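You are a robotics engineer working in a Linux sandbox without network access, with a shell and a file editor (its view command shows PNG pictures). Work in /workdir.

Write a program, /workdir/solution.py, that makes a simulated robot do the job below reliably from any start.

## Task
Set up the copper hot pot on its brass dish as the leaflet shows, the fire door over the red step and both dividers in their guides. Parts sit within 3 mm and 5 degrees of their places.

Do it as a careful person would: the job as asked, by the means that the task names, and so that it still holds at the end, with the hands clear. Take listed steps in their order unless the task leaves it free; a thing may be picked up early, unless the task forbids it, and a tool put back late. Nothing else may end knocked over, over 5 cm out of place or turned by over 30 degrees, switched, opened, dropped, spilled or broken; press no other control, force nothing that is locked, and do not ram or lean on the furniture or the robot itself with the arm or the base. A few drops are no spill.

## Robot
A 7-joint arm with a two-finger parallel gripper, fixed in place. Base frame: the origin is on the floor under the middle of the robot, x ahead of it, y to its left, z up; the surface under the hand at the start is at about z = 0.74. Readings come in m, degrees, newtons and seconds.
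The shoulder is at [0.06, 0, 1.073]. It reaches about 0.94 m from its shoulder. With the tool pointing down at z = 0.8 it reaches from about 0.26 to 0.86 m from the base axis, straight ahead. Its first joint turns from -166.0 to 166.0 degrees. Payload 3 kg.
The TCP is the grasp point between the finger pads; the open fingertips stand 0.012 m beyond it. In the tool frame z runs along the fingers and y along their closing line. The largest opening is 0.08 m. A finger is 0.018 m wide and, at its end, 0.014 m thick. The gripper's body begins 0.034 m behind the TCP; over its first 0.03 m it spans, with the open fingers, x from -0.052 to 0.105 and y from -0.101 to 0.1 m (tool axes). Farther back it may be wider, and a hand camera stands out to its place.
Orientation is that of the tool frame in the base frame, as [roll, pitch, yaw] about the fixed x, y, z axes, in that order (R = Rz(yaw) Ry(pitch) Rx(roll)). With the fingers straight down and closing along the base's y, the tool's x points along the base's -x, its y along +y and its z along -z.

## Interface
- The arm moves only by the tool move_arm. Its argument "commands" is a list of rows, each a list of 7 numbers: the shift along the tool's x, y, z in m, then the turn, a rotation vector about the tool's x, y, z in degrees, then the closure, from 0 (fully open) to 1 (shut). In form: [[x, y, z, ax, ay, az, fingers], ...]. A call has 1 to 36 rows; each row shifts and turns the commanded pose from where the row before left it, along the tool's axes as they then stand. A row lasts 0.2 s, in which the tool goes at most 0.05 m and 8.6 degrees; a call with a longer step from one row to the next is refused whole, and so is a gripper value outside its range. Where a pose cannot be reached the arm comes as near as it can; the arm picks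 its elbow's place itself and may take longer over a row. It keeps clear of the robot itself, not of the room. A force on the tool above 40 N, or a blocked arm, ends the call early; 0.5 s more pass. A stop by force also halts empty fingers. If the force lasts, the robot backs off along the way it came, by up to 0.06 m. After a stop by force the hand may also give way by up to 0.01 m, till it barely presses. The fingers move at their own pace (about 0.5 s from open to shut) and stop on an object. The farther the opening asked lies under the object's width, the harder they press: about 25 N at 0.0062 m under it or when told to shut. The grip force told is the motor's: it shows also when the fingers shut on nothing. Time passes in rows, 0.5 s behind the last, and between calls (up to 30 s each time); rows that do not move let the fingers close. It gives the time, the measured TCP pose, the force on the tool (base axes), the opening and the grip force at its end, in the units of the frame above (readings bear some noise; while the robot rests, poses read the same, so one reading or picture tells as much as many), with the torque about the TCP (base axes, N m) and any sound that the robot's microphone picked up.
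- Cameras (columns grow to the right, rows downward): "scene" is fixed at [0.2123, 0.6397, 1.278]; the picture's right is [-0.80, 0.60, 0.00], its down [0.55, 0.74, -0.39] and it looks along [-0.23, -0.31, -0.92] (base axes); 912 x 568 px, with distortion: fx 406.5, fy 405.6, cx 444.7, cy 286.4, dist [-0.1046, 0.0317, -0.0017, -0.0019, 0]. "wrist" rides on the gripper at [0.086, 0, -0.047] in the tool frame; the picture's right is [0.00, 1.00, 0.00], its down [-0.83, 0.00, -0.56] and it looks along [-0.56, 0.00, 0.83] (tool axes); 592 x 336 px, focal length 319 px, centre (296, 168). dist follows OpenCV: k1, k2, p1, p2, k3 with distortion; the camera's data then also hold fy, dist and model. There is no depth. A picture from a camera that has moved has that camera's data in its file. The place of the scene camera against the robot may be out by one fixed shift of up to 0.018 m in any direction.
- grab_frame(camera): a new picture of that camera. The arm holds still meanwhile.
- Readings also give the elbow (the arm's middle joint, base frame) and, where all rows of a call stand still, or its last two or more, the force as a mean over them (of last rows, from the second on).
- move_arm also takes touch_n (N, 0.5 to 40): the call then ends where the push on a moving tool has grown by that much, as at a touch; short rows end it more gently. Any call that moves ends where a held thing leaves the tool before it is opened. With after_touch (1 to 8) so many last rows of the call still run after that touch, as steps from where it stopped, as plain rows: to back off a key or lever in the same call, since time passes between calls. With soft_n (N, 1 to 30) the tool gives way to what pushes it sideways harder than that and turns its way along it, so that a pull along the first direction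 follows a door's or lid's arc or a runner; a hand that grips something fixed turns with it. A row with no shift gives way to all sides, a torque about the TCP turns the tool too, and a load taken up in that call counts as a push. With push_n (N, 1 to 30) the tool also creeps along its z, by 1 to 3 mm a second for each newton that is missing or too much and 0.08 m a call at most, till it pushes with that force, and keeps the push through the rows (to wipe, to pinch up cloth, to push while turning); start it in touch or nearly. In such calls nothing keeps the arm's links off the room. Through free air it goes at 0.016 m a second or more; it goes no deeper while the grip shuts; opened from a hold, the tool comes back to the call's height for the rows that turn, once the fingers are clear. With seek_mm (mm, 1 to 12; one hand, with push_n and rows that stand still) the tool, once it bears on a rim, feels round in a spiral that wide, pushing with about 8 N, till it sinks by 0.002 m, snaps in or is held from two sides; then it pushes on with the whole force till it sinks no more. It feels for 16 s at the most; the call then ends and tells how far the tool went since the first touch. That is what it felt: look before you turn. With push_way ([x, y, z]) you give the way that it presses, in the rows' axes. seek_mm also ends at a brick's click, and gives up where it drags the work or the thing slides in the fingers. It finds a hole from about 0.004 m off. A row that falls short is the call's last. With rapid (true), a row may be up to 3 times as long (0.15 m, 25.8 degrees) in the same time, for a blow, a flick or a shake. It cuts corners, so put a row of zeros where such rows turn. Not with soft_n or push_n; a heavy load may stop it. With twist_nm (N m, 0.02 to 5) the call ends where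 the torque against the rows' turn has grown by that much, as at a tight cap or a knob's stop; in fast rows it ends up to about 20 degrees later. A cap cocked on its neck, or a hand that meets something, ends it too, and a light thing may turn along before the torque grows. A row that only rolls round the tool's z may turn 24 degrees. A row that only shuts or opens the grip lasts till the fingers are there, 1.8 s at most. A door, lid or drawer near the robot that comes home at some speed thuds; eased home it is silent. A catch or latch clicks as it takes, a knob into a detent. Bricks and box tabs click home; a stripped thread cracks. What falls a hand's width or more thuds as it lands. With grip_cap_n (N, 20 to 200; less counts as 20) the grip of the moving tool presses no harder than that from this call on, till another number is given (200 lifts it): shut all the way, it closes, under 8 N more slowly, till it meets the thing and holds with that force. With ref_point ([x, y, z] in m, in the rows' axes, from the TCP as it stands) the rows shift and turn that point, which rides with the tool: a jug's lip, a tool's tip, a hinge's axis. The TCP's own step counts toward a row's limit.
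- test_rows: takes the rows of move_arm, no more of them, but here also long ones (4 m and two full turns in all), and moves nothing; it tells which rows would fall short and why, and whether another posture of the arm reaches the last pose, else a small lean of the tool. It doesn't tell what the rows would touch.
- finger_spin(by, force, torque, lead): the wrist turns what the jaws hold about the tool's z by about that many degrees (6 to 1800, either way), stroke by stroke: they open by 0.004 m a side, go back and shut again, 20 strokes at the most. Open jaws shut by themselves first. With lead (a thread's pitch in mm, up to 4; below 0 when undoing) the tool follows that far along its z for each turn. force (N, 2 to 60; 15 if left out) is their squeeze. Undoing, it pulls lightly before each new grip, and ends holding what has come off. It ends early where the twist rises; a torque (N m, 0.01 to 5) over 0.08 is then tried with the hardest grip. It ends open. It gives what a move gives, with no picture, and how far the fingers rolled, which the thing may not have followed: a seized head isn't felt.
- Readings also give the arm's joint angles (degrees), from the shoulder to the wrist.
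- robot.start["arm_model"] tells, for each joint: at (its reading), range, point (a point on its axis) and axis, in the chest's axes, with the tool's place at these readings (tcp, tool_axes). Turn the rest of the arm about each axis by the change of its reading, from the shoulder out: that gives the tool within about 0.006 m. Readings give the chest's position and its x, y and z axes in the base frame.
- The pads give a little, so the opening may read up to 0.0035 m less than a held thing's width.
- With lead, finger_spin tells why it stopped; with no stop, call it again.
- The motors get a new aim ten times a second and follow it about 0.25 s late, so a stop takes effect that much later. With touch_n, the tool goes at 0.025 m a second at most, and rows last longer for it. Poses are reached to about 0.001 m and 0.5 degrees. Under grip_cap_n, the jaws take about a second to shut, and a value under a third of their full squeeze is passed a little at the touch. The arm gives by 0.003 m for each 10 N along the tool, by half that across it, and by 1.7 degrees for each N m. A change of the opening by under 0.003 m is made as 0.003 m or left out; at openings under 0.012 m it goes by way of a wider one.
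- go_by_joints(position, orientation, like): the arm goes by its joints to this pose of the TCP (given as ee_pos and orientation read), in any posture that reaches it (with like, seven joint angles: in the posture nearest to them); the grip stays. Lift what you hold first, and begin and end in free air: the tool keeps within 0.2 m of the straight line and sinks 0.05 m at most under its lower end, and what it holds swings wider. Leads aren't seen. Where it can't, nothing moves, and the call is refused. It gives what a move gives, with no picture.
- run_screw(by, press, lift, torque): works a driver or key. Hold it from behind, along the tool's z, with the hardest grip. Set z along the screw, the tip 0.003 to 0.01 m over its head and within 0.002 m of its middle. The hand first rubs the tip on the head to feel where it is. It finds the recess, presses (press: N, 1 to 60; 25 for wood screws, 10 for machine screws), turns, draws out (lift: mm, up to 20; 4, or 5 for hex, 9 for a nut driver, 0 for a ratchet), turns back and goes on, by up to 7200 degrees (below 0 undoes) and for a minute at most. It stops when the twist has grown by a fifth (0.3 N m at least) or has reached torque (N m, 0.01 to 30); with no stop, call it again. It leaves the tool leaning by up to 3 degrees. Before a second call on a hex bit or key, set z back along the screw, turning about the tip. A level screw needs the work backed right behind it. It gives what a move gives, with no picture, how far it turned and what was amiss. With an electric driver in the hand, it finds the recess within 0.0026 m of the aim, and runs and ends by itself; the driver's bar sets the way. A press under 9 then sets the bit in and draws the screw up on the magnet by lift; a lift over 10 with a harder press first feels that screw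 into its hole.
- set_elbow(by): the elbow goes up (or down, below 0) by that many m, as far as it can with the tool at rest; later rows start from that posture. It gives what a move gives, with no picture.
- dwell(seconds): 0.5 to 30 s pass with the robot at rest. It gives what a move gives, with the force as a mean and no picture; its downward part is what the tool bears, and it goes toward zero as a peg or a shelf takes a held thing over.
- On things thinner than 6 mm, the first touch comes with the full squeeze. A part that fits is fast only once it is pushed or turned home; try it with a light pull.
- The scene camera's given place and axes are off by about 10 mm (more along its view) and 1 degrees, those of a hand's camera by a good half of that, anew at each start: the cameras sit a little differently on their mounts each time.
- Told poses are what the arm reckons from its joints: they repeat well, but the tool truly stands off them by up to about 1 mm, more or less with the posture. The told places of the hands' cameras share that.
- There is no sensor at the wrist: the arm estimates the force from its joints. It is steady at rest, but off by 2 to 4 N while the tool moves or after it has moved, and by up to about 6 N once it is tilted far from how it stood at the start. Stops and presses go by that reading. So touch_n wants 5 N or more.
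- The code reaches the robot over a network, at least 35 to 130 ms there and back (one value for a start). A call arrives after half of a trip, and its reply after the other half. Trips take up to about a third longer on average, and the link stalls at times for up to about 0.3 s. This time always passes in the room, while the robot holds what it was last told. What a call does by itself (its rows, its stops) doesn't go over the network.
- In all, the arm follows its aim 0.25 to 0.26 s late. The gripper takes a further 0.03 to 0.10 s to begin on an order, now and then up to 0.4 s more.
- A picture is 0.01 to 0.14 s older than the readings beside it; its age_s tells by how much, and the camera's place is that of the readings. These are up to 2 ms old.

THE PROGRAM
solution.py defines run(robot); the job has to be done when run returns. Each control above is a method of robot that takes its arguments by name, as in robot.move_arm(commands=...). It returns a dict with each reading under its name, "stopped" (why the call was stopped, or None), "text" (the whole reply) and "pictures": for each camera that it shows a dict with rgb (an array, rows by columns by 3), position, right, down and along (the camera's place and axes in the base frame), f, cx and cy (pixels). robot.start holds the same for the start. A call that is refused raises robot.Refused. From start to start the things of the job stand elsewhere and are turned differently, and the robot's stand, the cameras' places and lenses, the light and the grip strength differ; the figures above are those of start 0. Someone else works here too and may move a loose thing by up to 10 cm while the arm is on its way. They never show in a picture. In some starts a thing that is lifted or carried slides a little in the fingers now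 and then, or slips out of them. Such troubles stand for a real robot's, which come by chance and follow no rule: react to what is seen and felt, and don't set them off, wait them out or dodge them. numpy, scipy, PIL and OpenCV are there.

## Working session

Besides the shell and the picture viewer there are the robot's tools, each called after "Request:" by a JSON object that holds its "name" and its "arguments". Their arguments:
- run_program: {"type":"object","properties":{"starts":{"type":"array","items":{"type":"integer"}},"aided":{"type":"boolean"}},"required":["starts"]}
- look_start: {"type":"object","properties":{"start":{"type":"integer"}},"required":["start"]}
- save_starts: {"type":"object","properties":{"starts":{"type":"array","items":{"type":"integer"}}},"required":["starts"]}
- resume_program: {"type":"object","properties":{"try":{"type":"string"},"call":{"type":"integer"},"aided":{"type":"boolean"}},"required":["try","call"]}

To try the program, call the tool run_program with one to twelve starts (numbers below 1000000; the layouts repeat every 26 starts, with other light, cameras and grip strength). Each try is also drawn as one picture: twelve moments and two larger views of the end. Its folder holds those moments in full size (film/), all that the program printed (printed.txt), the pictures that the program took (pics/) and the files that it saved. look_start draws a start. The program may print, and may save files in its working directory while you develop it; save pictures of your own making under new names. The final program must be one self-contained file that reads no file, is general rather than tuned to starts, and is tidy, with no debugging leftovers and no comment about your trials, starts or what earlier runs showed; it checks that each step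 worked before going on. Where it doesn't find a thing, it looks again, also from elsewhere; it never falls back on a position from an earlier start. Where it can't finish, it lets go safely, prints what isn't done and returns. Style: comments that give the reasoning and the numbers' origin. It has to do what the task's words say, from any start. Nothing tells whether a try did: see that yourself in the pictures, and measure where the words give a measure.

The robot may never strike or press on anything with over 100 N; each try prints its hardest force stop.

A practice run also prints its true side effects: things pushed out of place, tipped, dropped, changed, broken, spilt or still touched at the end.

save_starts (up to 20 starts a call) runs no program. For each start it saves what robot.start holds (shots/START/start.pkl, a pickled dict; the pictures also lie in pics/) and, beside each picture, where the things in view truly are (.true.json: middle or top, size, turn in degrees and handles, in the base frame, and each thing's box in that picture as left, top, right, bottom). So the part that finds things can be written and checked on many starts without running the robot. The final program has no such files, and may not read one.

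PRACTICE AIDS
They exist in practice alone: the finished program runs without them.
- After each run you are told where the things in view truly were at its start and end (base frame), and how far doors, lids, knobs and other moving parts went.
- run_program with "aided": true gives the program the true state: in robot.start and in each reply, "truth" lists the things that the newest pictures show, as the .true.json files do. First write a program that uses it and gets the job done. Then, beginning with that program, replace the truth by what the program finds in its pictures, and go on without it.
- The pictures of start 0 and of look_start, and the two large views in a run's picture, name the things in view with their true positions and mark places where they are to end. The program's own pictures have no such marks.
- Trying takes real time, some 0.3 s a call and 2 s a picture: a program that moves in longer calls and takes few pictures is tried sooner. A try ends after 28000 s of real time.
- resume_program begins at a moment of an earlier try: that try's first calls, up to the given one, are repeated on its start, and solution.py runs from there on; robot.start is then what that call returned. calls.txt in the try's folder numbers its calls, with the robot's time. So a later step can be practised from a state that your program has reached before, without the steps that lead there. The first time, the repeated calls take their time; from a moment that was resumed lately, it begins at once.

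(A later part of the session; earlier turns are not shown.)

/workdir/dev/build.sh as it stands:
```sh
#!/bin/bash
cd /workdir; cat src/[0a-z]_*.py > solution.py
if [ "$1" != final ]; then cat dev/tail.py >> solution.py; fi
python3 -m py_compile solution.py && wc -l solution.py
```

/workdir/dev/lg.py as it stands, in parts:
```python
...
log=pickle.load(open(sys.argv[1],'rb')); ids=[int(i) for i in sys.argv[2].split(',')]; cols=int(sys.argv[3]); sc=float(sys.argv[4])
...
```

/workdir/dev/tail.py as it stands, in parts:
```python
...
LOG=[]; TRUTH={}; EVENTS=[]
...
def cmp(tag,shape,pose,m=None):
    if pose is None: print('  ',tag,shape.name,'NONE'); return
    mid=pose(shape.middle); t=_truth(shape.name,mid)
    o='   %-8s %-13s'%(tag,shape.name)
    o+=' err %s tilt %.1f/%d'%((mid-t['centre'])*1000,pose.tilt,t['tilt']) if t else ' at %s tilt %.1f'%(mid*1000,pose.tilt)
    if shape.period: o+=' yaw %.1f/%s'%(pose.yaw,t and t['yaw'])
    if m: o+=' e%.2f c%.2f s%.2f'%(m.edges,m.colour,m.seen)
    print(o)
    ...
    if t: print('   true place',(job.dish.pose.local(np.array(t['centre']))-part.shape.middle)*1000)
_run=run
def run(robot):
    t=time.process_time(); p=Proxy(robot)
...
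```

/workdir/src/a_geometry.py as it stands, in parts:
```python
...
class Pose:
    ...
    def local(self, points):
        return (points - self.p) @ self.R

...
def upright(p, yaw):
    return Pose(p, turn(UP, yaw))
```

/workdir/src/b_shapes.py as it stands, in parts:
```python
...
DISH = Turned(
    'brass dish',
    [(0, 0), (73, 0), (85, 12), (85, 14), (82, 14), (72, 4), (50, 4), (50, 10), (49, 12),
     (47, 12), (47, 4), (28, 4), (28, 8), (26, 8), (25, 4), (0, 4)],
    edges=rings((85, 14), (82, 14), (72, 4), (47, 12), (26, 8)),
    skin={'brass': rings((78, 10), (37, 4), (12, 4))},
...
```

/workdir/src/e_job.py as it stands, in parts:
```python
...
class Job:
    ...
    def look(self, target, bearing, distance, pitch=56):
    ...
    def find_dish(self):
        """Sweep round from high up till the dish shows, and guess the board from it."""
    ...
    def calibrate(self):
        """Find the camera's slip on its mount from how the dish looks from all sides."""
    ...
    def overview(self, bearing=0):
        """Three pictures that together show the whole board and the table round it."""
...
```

```bash
cd /workdir && cat src/e_job.py
```

```text
# ---------------------------------------------------------------- the job

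class Part:
    """A part and its place in the leaflet. Lengths are given in mm.

    base, seat: the part that it goes on, and where its foot then is in that part's frame.
    entry: how far over its seat it may first touch. fall: how far it may drop into its seat
    where the hand cannot go all the way. width, tip: its width where it is held, and how
    near to its foot the fingertips come.
    """

    def __init__(self, shape, base=None, seat=(0, 0, 0), entry=0, fall=0, width=0, tip=0):
        self.shape, self.name, self.base = shape, shape.name, base
        self.seat = Pose(np.array(seat) * MM)
        self.entry, self.fall, self.width, self.tip = entry * MM, fall * MM, width * MM, tip * MM
        self.pose = None      # where it was last seen
        self.placed = False

    @property
    def middle(self):
        return self.pose(self.shape.middle)

    @property
    def opening(self):
        """The opening to go round it with: 5 mm a side at least, 9 for the wide parts."""
        return min(self.width + (0.018 if self.width > 0.01 else 0.011), WIDE)

    def grips(self):
        """The tool's poses, in the part's frame, in which it may be held."""
        if self.shape is STAND:
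            # Too wide for the jaws: pinch its wall, 30 degrees or more away from the notches.
            return [Pose(polar(0.0535, a, self.tip + 0.012), pointing_down(a + side))
                    for a in range(0, 360, 15) if abs(wrap(a, 180)) >= 30 for side in (-90, 90)]
        headings = (90, 270) if self.shape is DIVIDER else range(0, 360, 15)
        asides = (0, -0.008, 0.008, -0.015, 0.015) if self.shape is DIVIDER else (0,)
        # Leaning about the closing line lengthens the reach. The fingertips stand 12 mm
        # beyond the TCP and their corners 9 mm beside it.
        return [Pose([0, aside, self.tip + level(abs(lean)) @ [0.012, 0.009, 0]],
                     pointing_down(heading) @ turn([0, 1, 0], lean))
                for heading in headings for aside in asides for lean in range(-32, 33, 8)]

    def goals(self):
        """The poses in which it counts as seated."""
        base = self.base.pose
        seat = upright(base.p, base.yaw) * self.seat
        return [seat * upright((0, 0, 0), a) for a in range(0, 360, self.shape.period or 15)]


def leaflet():
    """The parts in the order of the leaflet's steps."""
    dish = Part(DISH)
    holder = Part(HOLDER, dish, (0, 0, 4), entry=4, width=48, tip=10)
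    block = Part(BLOCK, holder, (0, 0, 3), entry=19, fall=8, width=37, tip=17)
    burner = Part(BURNER, holder, (0, 0, 14), entry=17, width=56, tip=10)
    stand = Part(STAND, dish, (0, 0, 4), entry=13, width=4, tip=43)
    pot = Part(POT, stand, (0, 0, 54), entry=8, width=42, tip=81)
    near, far = (Part(DIVIDER, pot, (0, y, 12), entry=38, fall=22, width=3, tip=36) for y in (-54, 54))
    lid = Part(LID, pot, (0, 0, 58), entry=44, width=52, tip=28)
    flue = Part(FLUE, pot, (0, 0, 92), entry=10, width=38, tip=37)
    cap = Part(CAP, flue, (0, 0, 56), entry=7, width=16, tip=15)
    return [dish, holder, block, burner, stand, pot, near, far, lid, flue, cap]


def awkwardness(tool):
    """What a pose costs: leaning, and a last joint far from the middle of its range."""
    lean, bearing = split(tool)
    return np.degrees(np.linalg.norm(lean)) / 8 + (abs(bearing - 20) / 90) ** 2


def believable(match):
    """A true fit finds most of the edges and colours; chance finds about a quarter of the edges."""
    return match.edges > 0.4 and match.colour > 0.55 and match.seen > 0.15


class Job:
    def __init__(self, robot):
        self.robot, self.arm, self.optics = robot, Arm(robot), Optics()
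        self.parts = leaflet()
        self.dish = self.parts[0]
        self.board = None   # its pose; its foot is the table's top
        self.load = None    # the part in the hand, and its pose in the tool frame

    # ------------------------------------------------------------ room to move

    @property
    def floor(self):
        """The height of the board's top."""
        return self.board.p[2] + BOARD.height

    def room(self, points, but=()):
        """How far the points are from the nearest thing, leaving out some parts."""
        x, y, z = self.board.local(points).T
        # The table's top; the wall 0.15 m beyond the board's left end; the leaflet, which
        # stands 0.03 m behind the board's left half and leans back.
        gaps = [z.min(), x.min() + 0.52, np.maximum(0.2 + 0.3 * z - y, x - 0.1).min()]
        things = [(BOARD, self.board)] + [(RACK, self.board * rack) for rack in RACKS]
        things += [(p.shape, p.pose) for p in self.parts if p.pose and p not in but]
        for shape, pose in things:
            rough = np.linalg.norm(points - pose(shape.middle), axis=1) - np.hypot(shape.radius, shape.height / 2)
            near = rough < 0.03
            gaps.append(shape.distance(pose.local(points[near])).min() if near.any() else rough.min())
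        return min(gaps)

    def hand_room(self, tool, opening, but=()):
        wrist = wrist_of(tool) + 0.065 * np.array([-UP, *[level(a) for a in range(0, 360, 90)]])
        return self.room(np.concatenate([tool(hand_points(opening)), wrist]), but)

    def lowest(self, tool):
        """The least height of the TCP at which hand and load pass over all things here."""
        points = hand_points(self.arm.held or WIDE)
        if self.load:
            points = np.concatenate([points, self.load[1](self.load[0].shape.hull)])
        points = points @ tool.R.T + tool.p * [1, 1, 0]
        # The low parts, up to 29 mm, are passed over wherever someone may have put them.
        least = self.floor + 0.04 - points[:, 2].min()
        z = self.floor + 0.36
        while z > least:
            spare = self.room(points + z * UP) - 0.015
            if spare < 0.003:
                return z
            z -= spare
        return least

    def travel(self, goal):
        """Go to a pose over the things in between. A load is kept as low as they allow."""
        start = self.arm.tool
        way = [start] + between(start, goal, 0.025)
        need = np.array([self.lowest(pose) for pose in way])
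        need = np.maximum(need, np.maximum(np.r_[need[1:], 0], np.r_[0, need[:-1]]))
        if not self.load:
            need = np.maximum(need, [pose.p[2] for pose in way])
        need[[0, -1]] = np.maximum(need[[0, -1]], [start.p[2], goal.p[2]])
        # No dipping between two high stretches.
        heights = np.minimum(np.maximum.accumulate(need), np.maximum.accumulate(need[::-1])[::-1])
        way = [drawn_in(Pose([*pose.p[:2], z], pose.R)) for pose, z in zip(way, heights)]
        self.arm.move(*way, goal, stride=0.03 if self.load else 0.045)

    # ------------------------------------------------------------ looking

    def picture(self):
        view = View(self.robot.grab_frame(camera='wrist')['pictures']['wrist'], self.arm.width, self.optics)
        view.blockers = [(p.shape, p.pose) for p in self.parts if p.placed]
        return view

    def viewpoint(self, target, bearing, distance, pitch):
        """The tool's pose for looking at a point, tipped toward the robot where it is far."""
        R = pointing_down(azimuth(target) + bearing) @ turn([0, 1, 0], pitch - 56)
        tool = Pose(target - R @ CAMERA([0, 0, distance]), R)
        for _ in range(20):
            if overreach(tool) > -0.01:
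                tool = tool.turned(turn(level(azimuth(target) + 90), -2), target)
        return tool

    def look(self, target, bearing, distance, pitch=56):
        self.arm.opening = WIDE
        tool = self.viewpoint(target, bearing, distance, pitch)
        while self.hand_room(tool, WIDE) < 0.03 and distance < 0.45:
            distance += 0.02
            tool = self.viewpoint(target, bearing, distance, pitch)
        self.travel(drawn_in(tool))
        return self.picture()

    def find_dish(self):
        """Sweep round from high up till the dish shows, and guess the board from it."""
        start = self.arm.tool
        for swept in (0, -35, 35, -70, 70, -105, 105):
            heading = azimuth(start.p) + swept
            if abs(heading) > 130:
                continue
            self.arm.move(Pose([*self.arm.tool.p[:2], 1.08], self.arm.tool.R),
                          Pose([*(SHOULDER + 0.46 * level(heading))[:2], 1.08], pointing_down(heading)))
            view = self.picture()
            self.optics.wood = view.wood_tint()[1]
            # The table is at about 0.74 m, the board 12 mm thick.
            middle = [*(SHOULDER + 0.62 * level(heading))[:2], 0.752]
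            places = cloud(0.42, 0.006) + middle
            scores = view.scores(DISH, Pose(), places, 0.006)
            for place in peaks(places, scores, 0.05, 3):
                match = search(DISH, [view], [Pose(place)], cloud(0.009, 0.003, 0.018), 0.003,
                               (0.02, 0.02, 0.02, 1, 1, 1))
                if believable(match) and match.seen > 0.7:
                    self.dish.pose = upright(match.pose.p, best_yaw(DISH, match.pose, [view]).yaw)
                    self.board = self.dish.pose * Pose([0, -0.045, -BOARD.height])
                    return
        raise Trouble('the brass dish is nowhere to be seen')

    def calibrate(self):
        """Find the camera's slip on its mount from how the dish looks from all sides."""
        dish = self.dish
        views = [self.look(dish.middle, bearing, distance, pitch) for bearing, distance, pitch
                 in ((-75, 0.25, 56), (0, 0.28, 42), (10, 0.2, 56), (90, 0.24, 72), (170, 0.25, 56))]
        self.optics.wood = max(view.wood_tint() for view in views)[1]
        loose = (0.02, 0.02, 0.02, 1, 1, 1)
        firsts = [search(DISH, [view], [dish.pose], cloud(0.03, 0.003, 0.018), 0.003, loose).pose
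                  for view in views]
        firsts = [best_yaw(DISH, pose, [view]) for pose, view in zip(firsts, views)]
        pose = refine(DISH, upright(firsts[0].p, firsts[0].yaw), views, (0.03, 0.03, 0.03, 1e-3, 1e-3, 20),
                      reaches=(2, 4, 3, 2, 1.5, 1.5, 1.5), firsts=firsts)
        if min(Match(DISH, pose, [view]).edges for view in views) < 0.5:
            self.optics.slip = Pose()
            raise Trouble('the pictures of the dish do not agree')
        dish.pose, dish.placed = pose, True
        self.board = pose * Pose([0, -0.045, -BOARD.height])

    def overview(self, bearing=0):
        """Three pictures that together show the whole board and the table round it."""
        order = sorted((-0.26, 0.26), key=lambda x: np.linalg.norm(self.board([x, 0, 0]) - self.arm.tool.p))
        views = []
        for x in (order[0], 0, order[1]):
            target = self.board([x, -0.04, 0.03])
            square = wrap(self.board.yaw + 90 - azimuth(target))
            views.append(self.look(target, square + bearing, 0.38, 62))
            views[-1].blockers = []
        return views

    def survey(self):
        """Find the board's outline and all the parts, the big ones first."""
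        views = self.overview()
        starts = [self.board * upright((0, 0, 0), a) for a in (0, -2, 2, -5, 5)]
        self.board = search(BOARD, views, starts, cloud(0.1, 0.004), 0.004, FLAT).pose
        for part, rack in zip((p for p in self.parts if p.shape is DIVIDER), RACKS):
            part.pose = self.board * rack
        for part in sorted(self.parts, key=lambda p: -p.shape.radius):
            if not part.pose:
                part.pose = self.spot(part, views)

    def fit(self, part, views, middle, span):
        """The best Match of a part in any attitude, with its middle near the given point."""
        shape = part.shape
        if shape is DIVIDER:
            starts = leanings(shape, middle, [0], self.board.yaw)
        elif shape.radius > 0.05:
            starts = leanings(shape, middle, [0, 6, 12])
        else:
            starts = leanings(shape, middle, [0, 14, 28, 90, 180] + [126] * (shape is CAP))
        match = search(shape, views, starts, cloud(span, 0.003, 0.009), 0.003)
        if shape.keys is not None:
            match = Match(shape, refine(shape, best_yaw(shape, match.pose, views), views), views)
        return match

    def spot(self, part, views):
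        """Where in these pictures a loose part is, or None."""
        shape = part.shape
        places = self.board(lattice(np.arange(-0.5, 0.5, 0.006), np.arange(-0.24, 0.24, 0.006), [0.009]))
        for other in self.parts:
            if other.pose and other is not part and other.shape is not DIVIDER:
                places = places[np.linalg.norm((places - other.middle)[:, :2], axis=1) > other.shape.radius]
        if shape.radius > 0.05:
            values = sum(view.scores(shape, Pose(), places, 0.006) for view in views)
        else:
            values = spots(shape, views, places + shape.middle)
        matches = [self.fit(part, views, place + shape.middle, 0.015) for place in peaks(places, values, 0.03, 3)]
        matches = [m for m in matches if believable(m)]
        return max(matches, key=lambda m: m.edges + 0.5 * m.colour).pose if matches else None

    def seek(self, part):
        """Search the whole table for a part that is not where it was."""
        part.pose = None
        for bearing in (0, 50, -50):
            part.pose = self.spot(part, self.overview(bearing))
            if part.pose:
                return
        raise Trouble('it is nowhere to be seen')

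    def locate(self, part):
        """Measure a part closely from two sides, and give the pictures."""
        distance = 0.15 + part.shape.radius
        for bearings in ((65, -25), (-50, 40), (100, 10)):
            if not part.pose:
                self.seek(part)
            views = [self.look(part.middle, bearing, distance) for bearing in bearings]
            match = self.fit(part, views, part.middle, 0.018)
            if all(believable(Match(part.shape, match.pose, [view])) for view in views):
                part.pose = match.pose
                return views
            part.pose = None
        raise Trouble('its pictures do not agree')

    # ------------------------------------------------------------ picking up

    def way_in(self, part, hold):
        """The best seated pose for a part held like this, and how far short the hand must stop."""
        goals = [g for g in part.goals() if reachable(g * hold.inverse())
                 and reachable(g.shifted((part.entry + 0.02) * UP) * hold.inverse())]
        goals.sort(key=lambda g: awkwardness(g * hold.inverse()))
        for short in np.arange(0, part.fall + MM, 2 * MM):
            for goal in goals:
                tool = goal.shifted(short * UP) * hold.inverse()
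                if min(self.hand_room(tool, w, [part]) for w in (part.width, part.opening)) > 0.5 * MM:
                    return goal, short
        return None

    def choose_grip(self, part):
        """The handiest grip that has room round the part and can also put it in its place."""
        grips = [g for g in part.grips() if reachable(part.pose * g)]
        grips.sort(key=lambda g: awkwardness(part.pose * g) + angle_between(g.axis, -UP) / 6
                   + (abs(g.p[1]) / 0.008 if part.shape is DIVIDER else 0))
        rooms = {}
        for wanted in (0.009, 0.005, 0.002, 0.0):
            for i, grip in enumerate(grips):
                if i not in rooms:
                    tool = part.pose * grip
                    rooms[i] = min(self.hand_room(tool.shifted(-back * tool.axis), part.opening, [part])
                                   for back in (0, 0.02, 0.045))
                if rooms[i] > wanted:
                    if self.way_in(part, grip.inverse()):
                        return grip
                    rooms[i] = -1
        raise Trouble('there is no room to take hold of it')

    def pick_up(self, part, grip, views):
        """Take the part with this grip, after a last look from just over it, and lift it."""
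        arm, shape = self.arm, part.shape
        tool = part.pose * grip
        arm.opening = part.opening
        self.travel(drawn_in(tool.shifted(-0.045 * tool.axis)))
        view = self.picture()
        again = Match(shape, refine(shape, part.pose, [view], (0.003, 0.003, 0.001, 1, 1, 1)), [view])
        if not believable(again) or np.linalg.norm(again.pose.p - part.pose.p) > 0.003:
            raise Trouble('it is no longer where it was')
        part.pose = refine(shape, part.pose, views + [view], reaches=(2, 1.5, 1.5))
        tool = part.pose * grip
        arm.move(tool.shifted(-0.03 * tool.axis), stride=0.01)
        if arm.feel(tool, 0.003, 8) and np.linalg.norm(arm.tool.p - tool.p) > 0.002:
            raise Trouble('the fingers met something on their way down')
        arm.set_fingers(0)
        if abs(arm.width - part.width) > min(0.004, part.width / 2):
            arm.set_fingers(part.opening)
            raise Trouble('the fingers did not close on it')
        # Closing centres the part between the pads; along them it stays as it stood.
        hold = grip.inverse()
        hold = hold.shifted((arm.tool.local(part.pose.p) - hold.p) * [1, 0, 1])
        arm.held, self.load, part.pose = arm.width, (part, hold), None
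        arm.move(drawn_in(arm.tool.shifted(0.03 * UP)), stride=0.008)

    def check_hold(self, view):
        """Measure how the load sits in the fingers: it may have slid or swung between the pads."""
        part, hold = self.load
        tool = view.tool
        starts = [(tool * hold).turned(turn(tool.R[:, 1], a), tool.p) for a in (0, -4, 4, -8, 8)]
        shifts = lattice(np.arange(-4, 5) * 1.5 * MM, [0], np.arange(-4, 8) * 1.5 * MM) @ tool.R.T
        match = search(part.shape, [view], starts, shifts, 1.5 * MM, (0.004, 0.0003, 0.004, 1, 4, 0.1), tool.R)
        return match

    # ------------------------------------------------------------ putting in place

    def put_in(self, part):
        """Lower the held part into its seat and let go."""
        arm = self.arm
        for _ in range(4):
            way = self.way_in(part, self.load[1])
            if not way:
                raise Trouble('held as it is, it cannot be put in')
            goal, short = way
            tool = goal * self.load[1].inverse()
            self.travel(tool.shifted((part.entry + 0.02) * UP))
            view = self.picture()
            self.check_hold(view)
            arm.move(tool.shifted((part.entry + 0.004) * UP), stride=0.008)
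            touched = arm.feel(tool.shifted((short or -0.003) * UP))
            gap = arm.tool.p[2] - tool.p[2]
            self.seated(part, touched, gap, short)
            if not touched or gap < short + 0.003 or part.shape in (BURNER, CAP):
                self.let_go(goal)
                return
            arm.move(tool.shifted((part.entry + 0.02) * UP), stride=0.008)
        raise Trouble('it does not go into its seat')

    def seated(self, *a):
        pass

    def let_go(self, pose):
        """Open round the load, which then stands at this pose, and rise clear of it."""
        part = self.load[0]
        self.arm.set_fingers(part.opening)
        part.pose, self.load = pose, None
        self.arm.move(drawn_in(self.arm.tool.shifted(0.04 * UP)), stride=0.008)

    def confirm(self, part):
        """Look whether the part sits in its seat."""
        shape, goal = part.shape, part.pose
        bearing = split(self.arm.tool)[1]
        view = self.look(part.middle, bearing, 0.15 + shape.radius, 66 if shape is DIVIDER else 56)
        match = search(shape, [view], [goal], cloud(0.004, 0.001), 0.001, FLAT)
        match = Match(shape, refine(shape, match.pose, [view], FLAT), [view])
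        if not believable(match):
            raise Trouble('it does not sit in its place')
        part.pose, part.placed = match.pose, True

    # ------------------------------------------------------------ the steps

    def recover(self):
        """After trouble: hand empty, open and up out of the way."""
        arm = self.arm
        if self.load and arm.held:
            self.let_go(arm.tool * self.load[1])
        self.load = None
        arm.move(drawn_in(arm.tool.shifted(0.04 * UP)), stride=0.01)

    def fit_in(self, part):
        """One step of the leaflet, tried again where it goes wrong."""
        for _ in range(4):
            try:
                views = self.locate(part)
                self.pick_up(part, self.choose_grip(part), views)
                self.put_in(part)
                self.confirm(part)
                return
            except Trouble as trouble:
                print(f'{part.name}: {trouble}')
                self.recover()
        raise Trouble(f'the {part.name} could not be put in its place')

    def work(self):
        self.find_dish()
        self.calibrate()
        self.survey()
        for part in self.parts[1:]:
            self.fit_in(part)


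def run(robot):
    job = Job(robot)
    try:
        job.work()
    except Trouble as trouble:
        print('Not done:', trouble)
```

Request:
{"name": "run_program", "arguments": {"starts": [20], "aided": true}}

```text
start 20: the program ran to its end; ended at 428 s after 183 calls; force stops 0; side effects: none; picture: runs/010_start20/film.png
truly, at the start (base frame, m): fuel holder middle [0.214, 0.532, 0.763], turned 50.0 degrees; fuel block middle [0.279, 0.506, 0.766], turned -45.0 degrees; burner ring middle [0.337, 0.448, 0.765], turned -45.0 degrees; fire stand middle [0.127, 0.634, 0.783], turned 175.0 degrees; copper pot middle [0.32, 0.726, 0.803], turned -52.0 degrees; broth divider middle [0.532, 0.26, 0.774], turned -45.0 degrees; broth divider middle [0.588, 0.204, 0.774], turned -45.0 degrees; ring lid middle [0.712, 0.387, 0.77], turned -9.0 degrees; flue pipe middle [0.464, 0.356, 0.783], turned -125.0 degrees; damper cap middle [0.383, 0.346, 0.766], turned -136.0 degrees
truly, at the end (base frame, m): fuel holder middle [0.482, 0.536, 0.768], turned 20.0 degrees; fuel block middle [0.482, 0.536, 0.775], turned -60.0 degrees; burner ring middle [0.337, 0.448, 0.765], turned -45.0 degrees; fire stand middle [0.127, 0.634, 0.783], turned 175.0 degrees; copper pot middle [0.32, 0.726, 0.803], turned -52.0 degrees; ring lid middle [0.712, 0.387, 0.77], turned -9.0 degrees; flue pipe middle [0.464, 0.356, 0.783], turned -125.0 degrees; damper cap middle [0.383, 0.346, 0.766], turned -136.0 degrees; brass dish middle [0.482, 0.536, 0.76], turned -45.0 degrees; bamboo board middle [0.45, 0.504, 0.752], turned -45.0 degrees
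    brass dish    err [-0.  -0.5 -1.4] tilt 0.0/0 yaw -44.7/-45.0
   slip [-2.9  2.9 -2.9] [0.2 0.4 0.4]
   board [447.9 503.  739.6] -45.0 missing []
   survey   burner ring   err [ 58.4 348.8 -17.9] tilt 2.8/0
== fuel holder  call 22 pic 11 t=44
   locate   fuel holder   err [-0.1 -0.1 -1. ] tilt 1.3/0 e0.65 c1.00 s1.00
   hold0    fuel holder   err [-0.3 -0.3 -1.7] tilt 0.4/1
   hold     fuel holder   err [ 0.2  1.6 -2.4] tilt 0.6/1 e0.52 c0.99 s0.47
   seat: touched True gap 0.9 short 0 lean 0 bearing 23 [1.1, -0.5, 0.3]
   confirm  fuel holder   err [-0.1 -0.7 -1.4] tilt 0.0/0
   true place [-0.3  0.3  5.4]
== fuel block  call 40 pic 16 t=106
   locate   fuel block    err [-0.  -0.9 -1.5] tilt 178.9/0 e0.73 c0.99 s0.99
fuel block: there is no room to take hold of it
   locate   fuel block    err [ 0.  -1.1 -1.2] tilt 179.0/0 e0.72 c0.98 s0.99
fuel block: there is no room to take hold of it
   locate   fuel block    err [ 0.1 -1.1 -1. ] tilt 0.9/0 e0.77 c0.98 s0.99
   hold0    fuel block    err [ 0.1 -0.9 -2.5] tilt 0.2/1
   hold     fuel block    err [ 0.4  0.6 -3.2] tilt 7.0/1 e0.69 c0.97 s0.47
   seat: touched False gap 4.3 short 4 lean 0 bearing 23 [1.0, -2.2, 1.4]
   confirm  fuel block    err [-0.1 -0.8 -2.4] tilt 0.0/0
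   true place [-0.3  0.3  9.4]
== burner ring  call 68 pic 25 t=158
   seek, call 72 pic 27
   seek     burner ring   err [ 58.6 347.1 -16. ] tilt 3.2/0
   seek, call 82 pic 32
   seek     burner ring   err [ 57.4 345.7 -16.1] tilt 3.3/0
burner ring: its pictures do not agree
   seek, call 93 pic 37
   seek     burner ring   err [ 58.1 346.7 -16.7] tilt 3.3/0
   seek, call 103 pic 42
   seek     burner ring   err [ 58.1 347.9 -17. ] tilt 3.0/0
   seek, call 113 pic 47
   seek     burner ring   err [ 57.8 347.8 -17.6] tilt 3.1/0
burner ring: its pictures do not agree
   seek, call 124 pic 52
   seek     burner ring   err [ 57.  346.5 -16.3] tilt 3.3/0
   seek, call 134 pic 57
   seek     burner ring   err [ 57.8 347.5 -17. ] tilt 3.1/0
   seek, call 144 pic 62
   seek     burner ring   err [ 58.4 347.1 -16.6] tilt 3.0/0
burner ring: its pictures do not agree
   seek, call 155 pic 67
   seek     burner ring   err [ 57.2 346.2 -16.1] tilt 3.3/0
   seek, call 165 pic 72
   seek     burner ring   err [ 59.  347.6 -18.1] tilt 2.9/0
   seek, call 175 pic 77
   seek     burner ring   err [ 59.2 347.7 -17.9] tilt 2.8/0
burner ring: the arm fell short of its goal
Not done: the burner ring could not be put in its place
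cpu 77 s, 80 pictures
```

```bash
cd /workdir && cat dev/lg.py dev/vt.py && python3 dev/lg.py runs/010_start20/log.pkl 8,9,10,25,26,27 2 1.2; python3 -c "
import pickle
L=pickle.load(open('runs/010_start20/log.pkl','rb'))
for i,l in enumerate(L[:32]): print(i,l['name'],l['part'],l['call'])
E=pickle.load(open('runs/010_start20/events.pkl','rb'))
for e in E[:60]: print(e[0],round(e[1],1),e[2],e[3],e[7],e[8])
"
```

```text
import pickle,cv2,numpy as np,sys
log=pickle.load(open(sys.argv[1],'rb')); ids=[int(i) for i in sys.argv[2].split(',')]; cols=int(sys.argv[3]); sc=float(sys.argv[4])
ims=[]
for i in ids:
    e=log[i]; im=cv2.resize(e['pic']['rgb'][...,::-1],None,fx=sc,fy=sc,interpolation=cv2.INTER_AREA if sc<1 else cv2.INTER_CUBIC).copy()
    cv2.putText(im,'%d %s'%(i,e['name']),(3,14),0,.5,(0,0,255)); ims.append(im)
while len(ims)%cols: ims.append(ims[0]*0)
cv2.imwrite('/tmp/a.png',np.vstack([np.hstack(ims[i:i+cols]) for i in range(0,len(ims),cols)]))
import pickle,sys,time
for f in ('a_geometry','b_shapes','c_vision'): exec(open('/workdir/src/%s.py'%f).read())
np.set_printoptions(precision=1,suppress=True,linewidth=200)
SH={s.name:s for s in (DISH,HOLDER,BLOCK,BURNER,STAND,POT,DIVIDER,LID,FLUE,CAP)}
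def draw(view,items,sc=2,crop=None,keyed=True):
    im=cv2.resize(view.rgb[...,::-1].astype(np.uint8),None,fx=sc,fy=sc,interpolation=cv2.INTER_CUBIC)
    for shape,pose in items:
        _,px,_=view.trace(shape,pose,keyed)
        for u in px: cv2.circle(im,tuple(int(round(x)) for x in (u+.5)*sc-.5),1 if sc>1.5 else 0,(0,255,0) if view.open[view.cells(u)] else (0,0,255),-1)
    if crop:
        c=(view.project(items[0][1](items[0][0].middle))*sc).astype(int); im=cv2.getRectSubPix(im,(crop,crop),(float(np.clip(c[0],0,im.shape[1])),float(np.clip(c[1],0,im.shape[0]-crop/2))))
    return im
def sheet(ims,cols,f='/tmp/a.png'):
    ims=list(ims)
    while len(ims)%cols: ims.append(ims[0]*0)
    cv2.imwrite(f,np.vstack([np.hstack(ims[i:i+cols]) for i in range(0,len(ims),cols)]))
0 find_dish  2
1 find_dish  4
2 find_dish  6
3 calibrate  8
4 calibrate  10
5 calibrate  12
6 calibrate  14
7 calibrate  16
8 overview  18
9 overview  20
10 overview  22
11 locate fuel holder 24
12 locate fuel holder 26
13 pick_up fuel holder 28
14 put_in fuel holder 34
15 confirm fuel holder 40
16 locate fuel block 42
17 locate fuel block 44
18 locate fuel block 47
19 locate fuel block 49
20 locate fuel block 52
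21 locate fuel block 54
22 pick_up fuel block 56
23 put_in fuel block 62
24 confirm fuel block 68
25 locate burner ring 70
26 locate burner ring 72
27 overview burner ring 74
28 overview burner ring 76
29 overview burner ring 78
30 locate burner ring 80
31 locate burner ring 82
1 1.2 [0.5177, 0.0457, 1.0798] 0.0801 3 find_dish
3 4.4 [0.4602, -0.226, 1.0803] 0.0801 9 find_dish
5 8.7 [0.4062, 0.3008, 1.0795] 0.0801 16 find_dish
7 13.5 [0.4318, 0.5531, 0.9161] 0.0801 16 travel
9 17.2 [0.4107, 0.4443, 0.9181] 0.0801 15 travel
11 19.3 [0.4691, 0.5083, 0.8747] 0.0801 7 travel
13 23.2 [0.4858, 0.5289, 0.9155] 0.0801 16 travel
15 27.1 [0.5226, 0.5687, 0.9168] 0.0801 16 travel
17 37.5 [0.5394, 0.2225, 1.0494] 0.0801 28 travel
19 41.0 [0.352, 0.4034, 1.0493] 0.0801 14 travel
21 44.5 [0.1672, 0.5873, 1.0476] 0.0801 14 travel
23 77.7 [0.2232, 0.5242, 0.859] 0.0801 17 travel
25 81.6 [0.2057, 0.5231, 0.8594] 0.0801 16 travel
27 85.4 [0.2137, 0.5309, 0.8174] 0.066 11 travel
29 86.8 [0.2146, 0.5308, 0.8037] 0.066 3 pick_up
30 89.6 [0.2137, 0.5317, 0.7726] 0.066 11 pick_up
31 91.1 [0.2144, 0.5315, 0.7725] 0.0473 1 pick_up
32 92.7 [0.2143, 0.5312, 0.8022] 0.0473 5 pick_up
33 96.1 [0.4817, 0.5346, 0.8] 0.0473 14 travel
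35 97.6 [0.4818, 0.5358, 0.7859] 0.0473 3 put_in
36 100.7 [0.4821, 0.5353, 0.778] 0.0473 12 put_in
37 101.7 [0.4821, 0.5353, 0.778] 0.0662 1 let_go
38 103.7 [0.4819, 0.5351, 0.8178] 0.0662 7 let_go
39 105.5 [0.4792, 0.524, 0.8632] 0.0801 5 travel
41 108.5 [0.2847, 0.4974, 0.8573] 0.0801 11 travel
43 112.5 [0.2728, 0.4992, 0.8573] 0.0801 16 travel
45 115.2 [0.2722, 0.4989, 0.897] 0.0801 6 recover
46 119.0 [0.2848, 0.499, 0.857] 0.0801 16 travel
48 122.9 [0.2727, 0.4991, 0.8574] 0.0801 16 travel
50 125.6 [0.2728, 0.4987, 0.897] 0.0801 6 recover
51 129.5 [0.2847, 0.4985, 0.8569] 0.0801 16 travel
53 133.4 [0.2723, 0.4994, 0.8565] 0.0801 16 travel
55 136.9 [0.2797, 0.504, 0.8255] 0.055 10 travel
57 138.2 [0.2785, 0.5036, 0.8096] 0.055 3 pick_up
58 140.8 [0.2802, 0.5041, 0.7802] 0.055 10 pick_up
59 142.4 [0.28, 0.5043, 0.7796] 0.0359 1 pick_up
60 144.0 [0.2797, 0.5041, 0.8099] 0.0359 5 pick_up
61 147.1 [0.481, 0.5358, 0.8265] 0.0359 12 travel
63 148.7 [0.4822, 0.5349, 0.8106] 0.0359 4 put_in
64 153.3 [0.4824, 0.535, 0.7915] 0.0359 20 put_in
65 154.3 [0.4823, 0.5348, 0.7902] 0.0548 1 let_go
66 156.3 [0.4822, 0.5352, 0.8302] 0.0548 7 let_go
67 158.1 [0.4791, 0.5269, 0.8652] 0.0799 5 travel
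69 161.3 [0.4406, 0.7105, 0.9403] 0.0799 12 travel
71 165.1 [0.3612, 0.7555, 0.8741] 0.0799 15 travel
73 169.8 [0.1644, 0.5881, 1.0466] 0.0799 16 travel
75 173.3 [0.3498, 0.4051, 1.0494] 0.0799 14 travel
77 176.8 [0.5327, 0.2203, 1.0488] 0.0799 14 travel
79 185.0 [0.3339, 0.7628, 0.9117] 0.0799 27 travel
81 188.9 [0.4064, 0.7225, 0.9091] 0.0799 16 travel
83 193.8 [0.1651, 0.5894, 1.0489] 0.0799 16 travel
85 197.3 [0.3485, 0.4044, 1.0485] 0.0799 14 travel
87 200.8 [0.533, 0.2193, 1.0476] 0.0799 14 travel
89 208.4 [0.465, 0.7247, 0.9634] 0.0799 24 travel
91 212.6 [0.3775, 0.7265, 0.9109] 0.0799 17 travel
93 215.3 [0.3774, 0.726, 0.9505] 0.0799 6 recover
94 218.7 [0.165, 0.5888, 1.0489] 0.0799 14 travel
96 222.2 [0.3497, 0.4048, 1.0473] 0.0799 14 travel
98 225.8 [0.533, 0.2212, 1.0493] 0.0799 14 travel
100 233.7 [0.433, 0.719, 0.9254] 0.0799 24 travel
```

View /tmp/a.png

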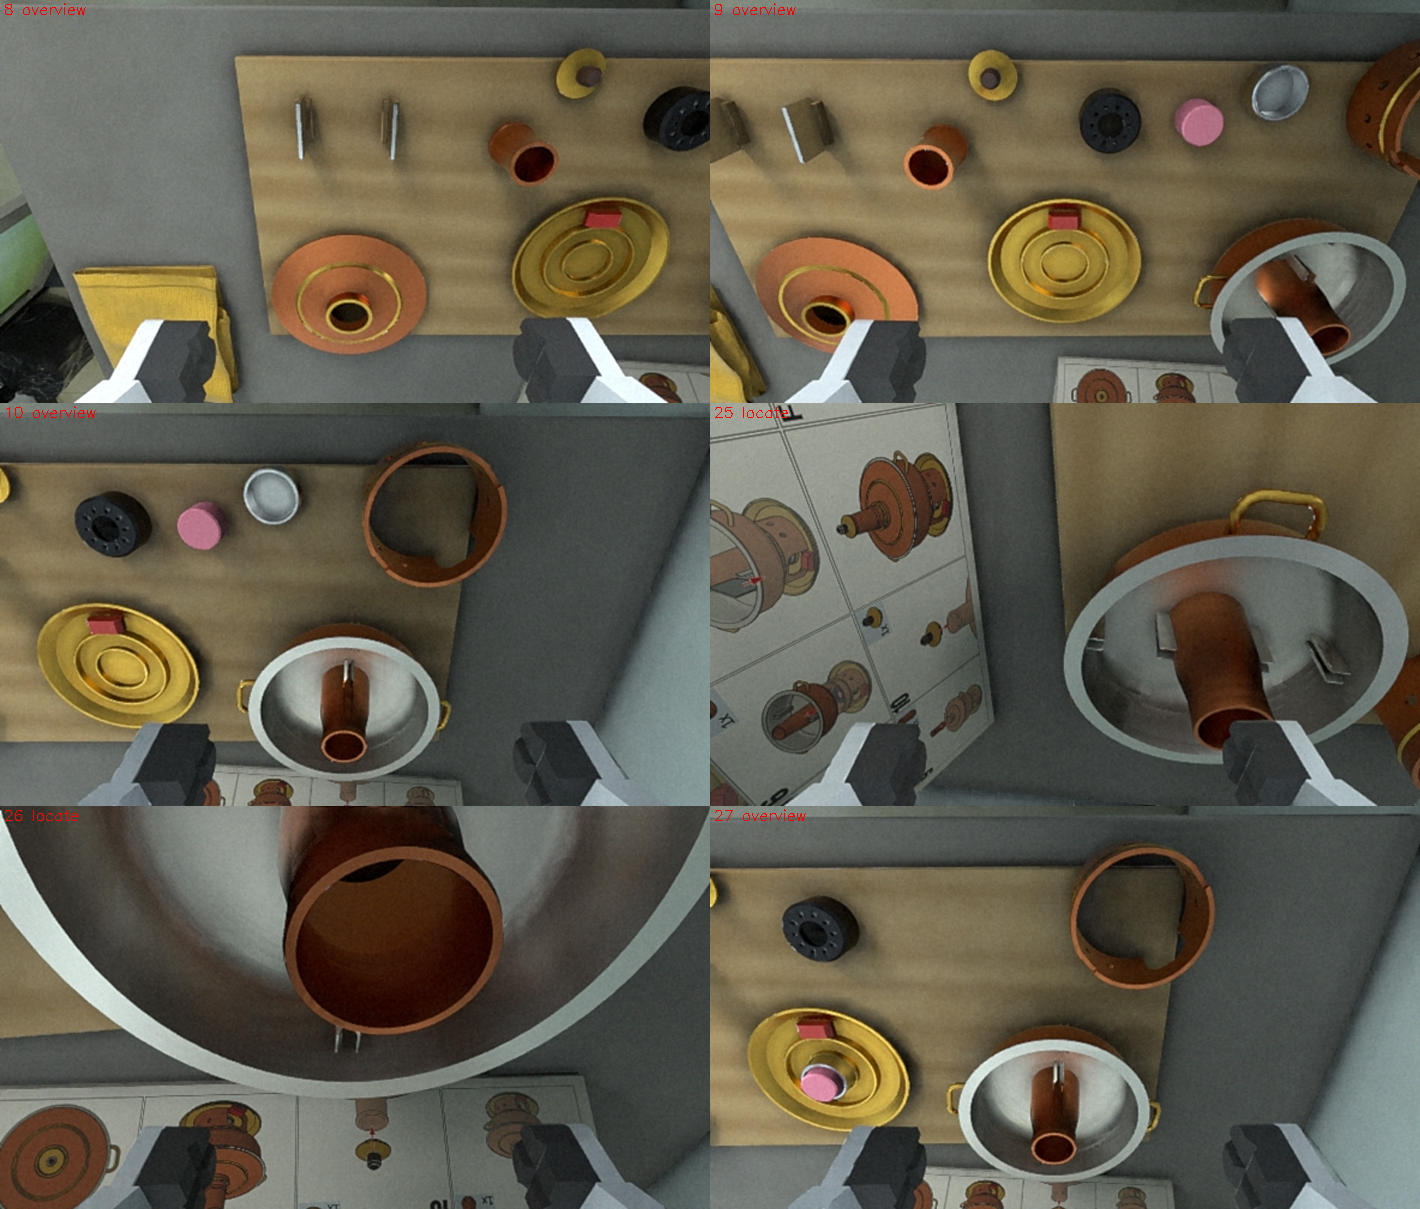

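```bash
cd /workdir && cp dev/tail.py dev/tail_full.py && python3 - <<'E'
s=open('dev/tail.py').read()
s=s.replace("_run=run\n","""def _work(job):
    try:
        job.find_dish(); cmp('find',DISH,job.dish.pose); job.calibrate()
    except Trouble as e:
        print('TROUBLE',e); return
    job.overview()
    T={}
    for l in LOG[-3:]:
        for t in l['truth']: T[(t['name'],round(t['centre'][0],2) if 'divider' in t['name'] else 0)]=t
    todo=[]
    for p in job.parts[1:]:
        k=[k for k in T if k[0]==p.name]
        if not k: print('no truth',p.name); continue
        t=T.pop(k[0]); p.pose=upright(np.array(t['centre'])-p.shape.middle,t['yaw'] or 0); todo.append(p)
    todo.sort(key=lambda p:-job.board.local(p.middle)[0])
    bs=[65,-25]
    for p in todo[::-1]:
        job.now=p.name
        for b in bs: job.look(p.middle,b,0.15+p.shape.radius)
        bs=bs[::-1]
Job.work=_work
_run=run
""")
open('dev/tail.py','w').write(s)
E
dev/build.sh
```

```text
1295 solution.py
```

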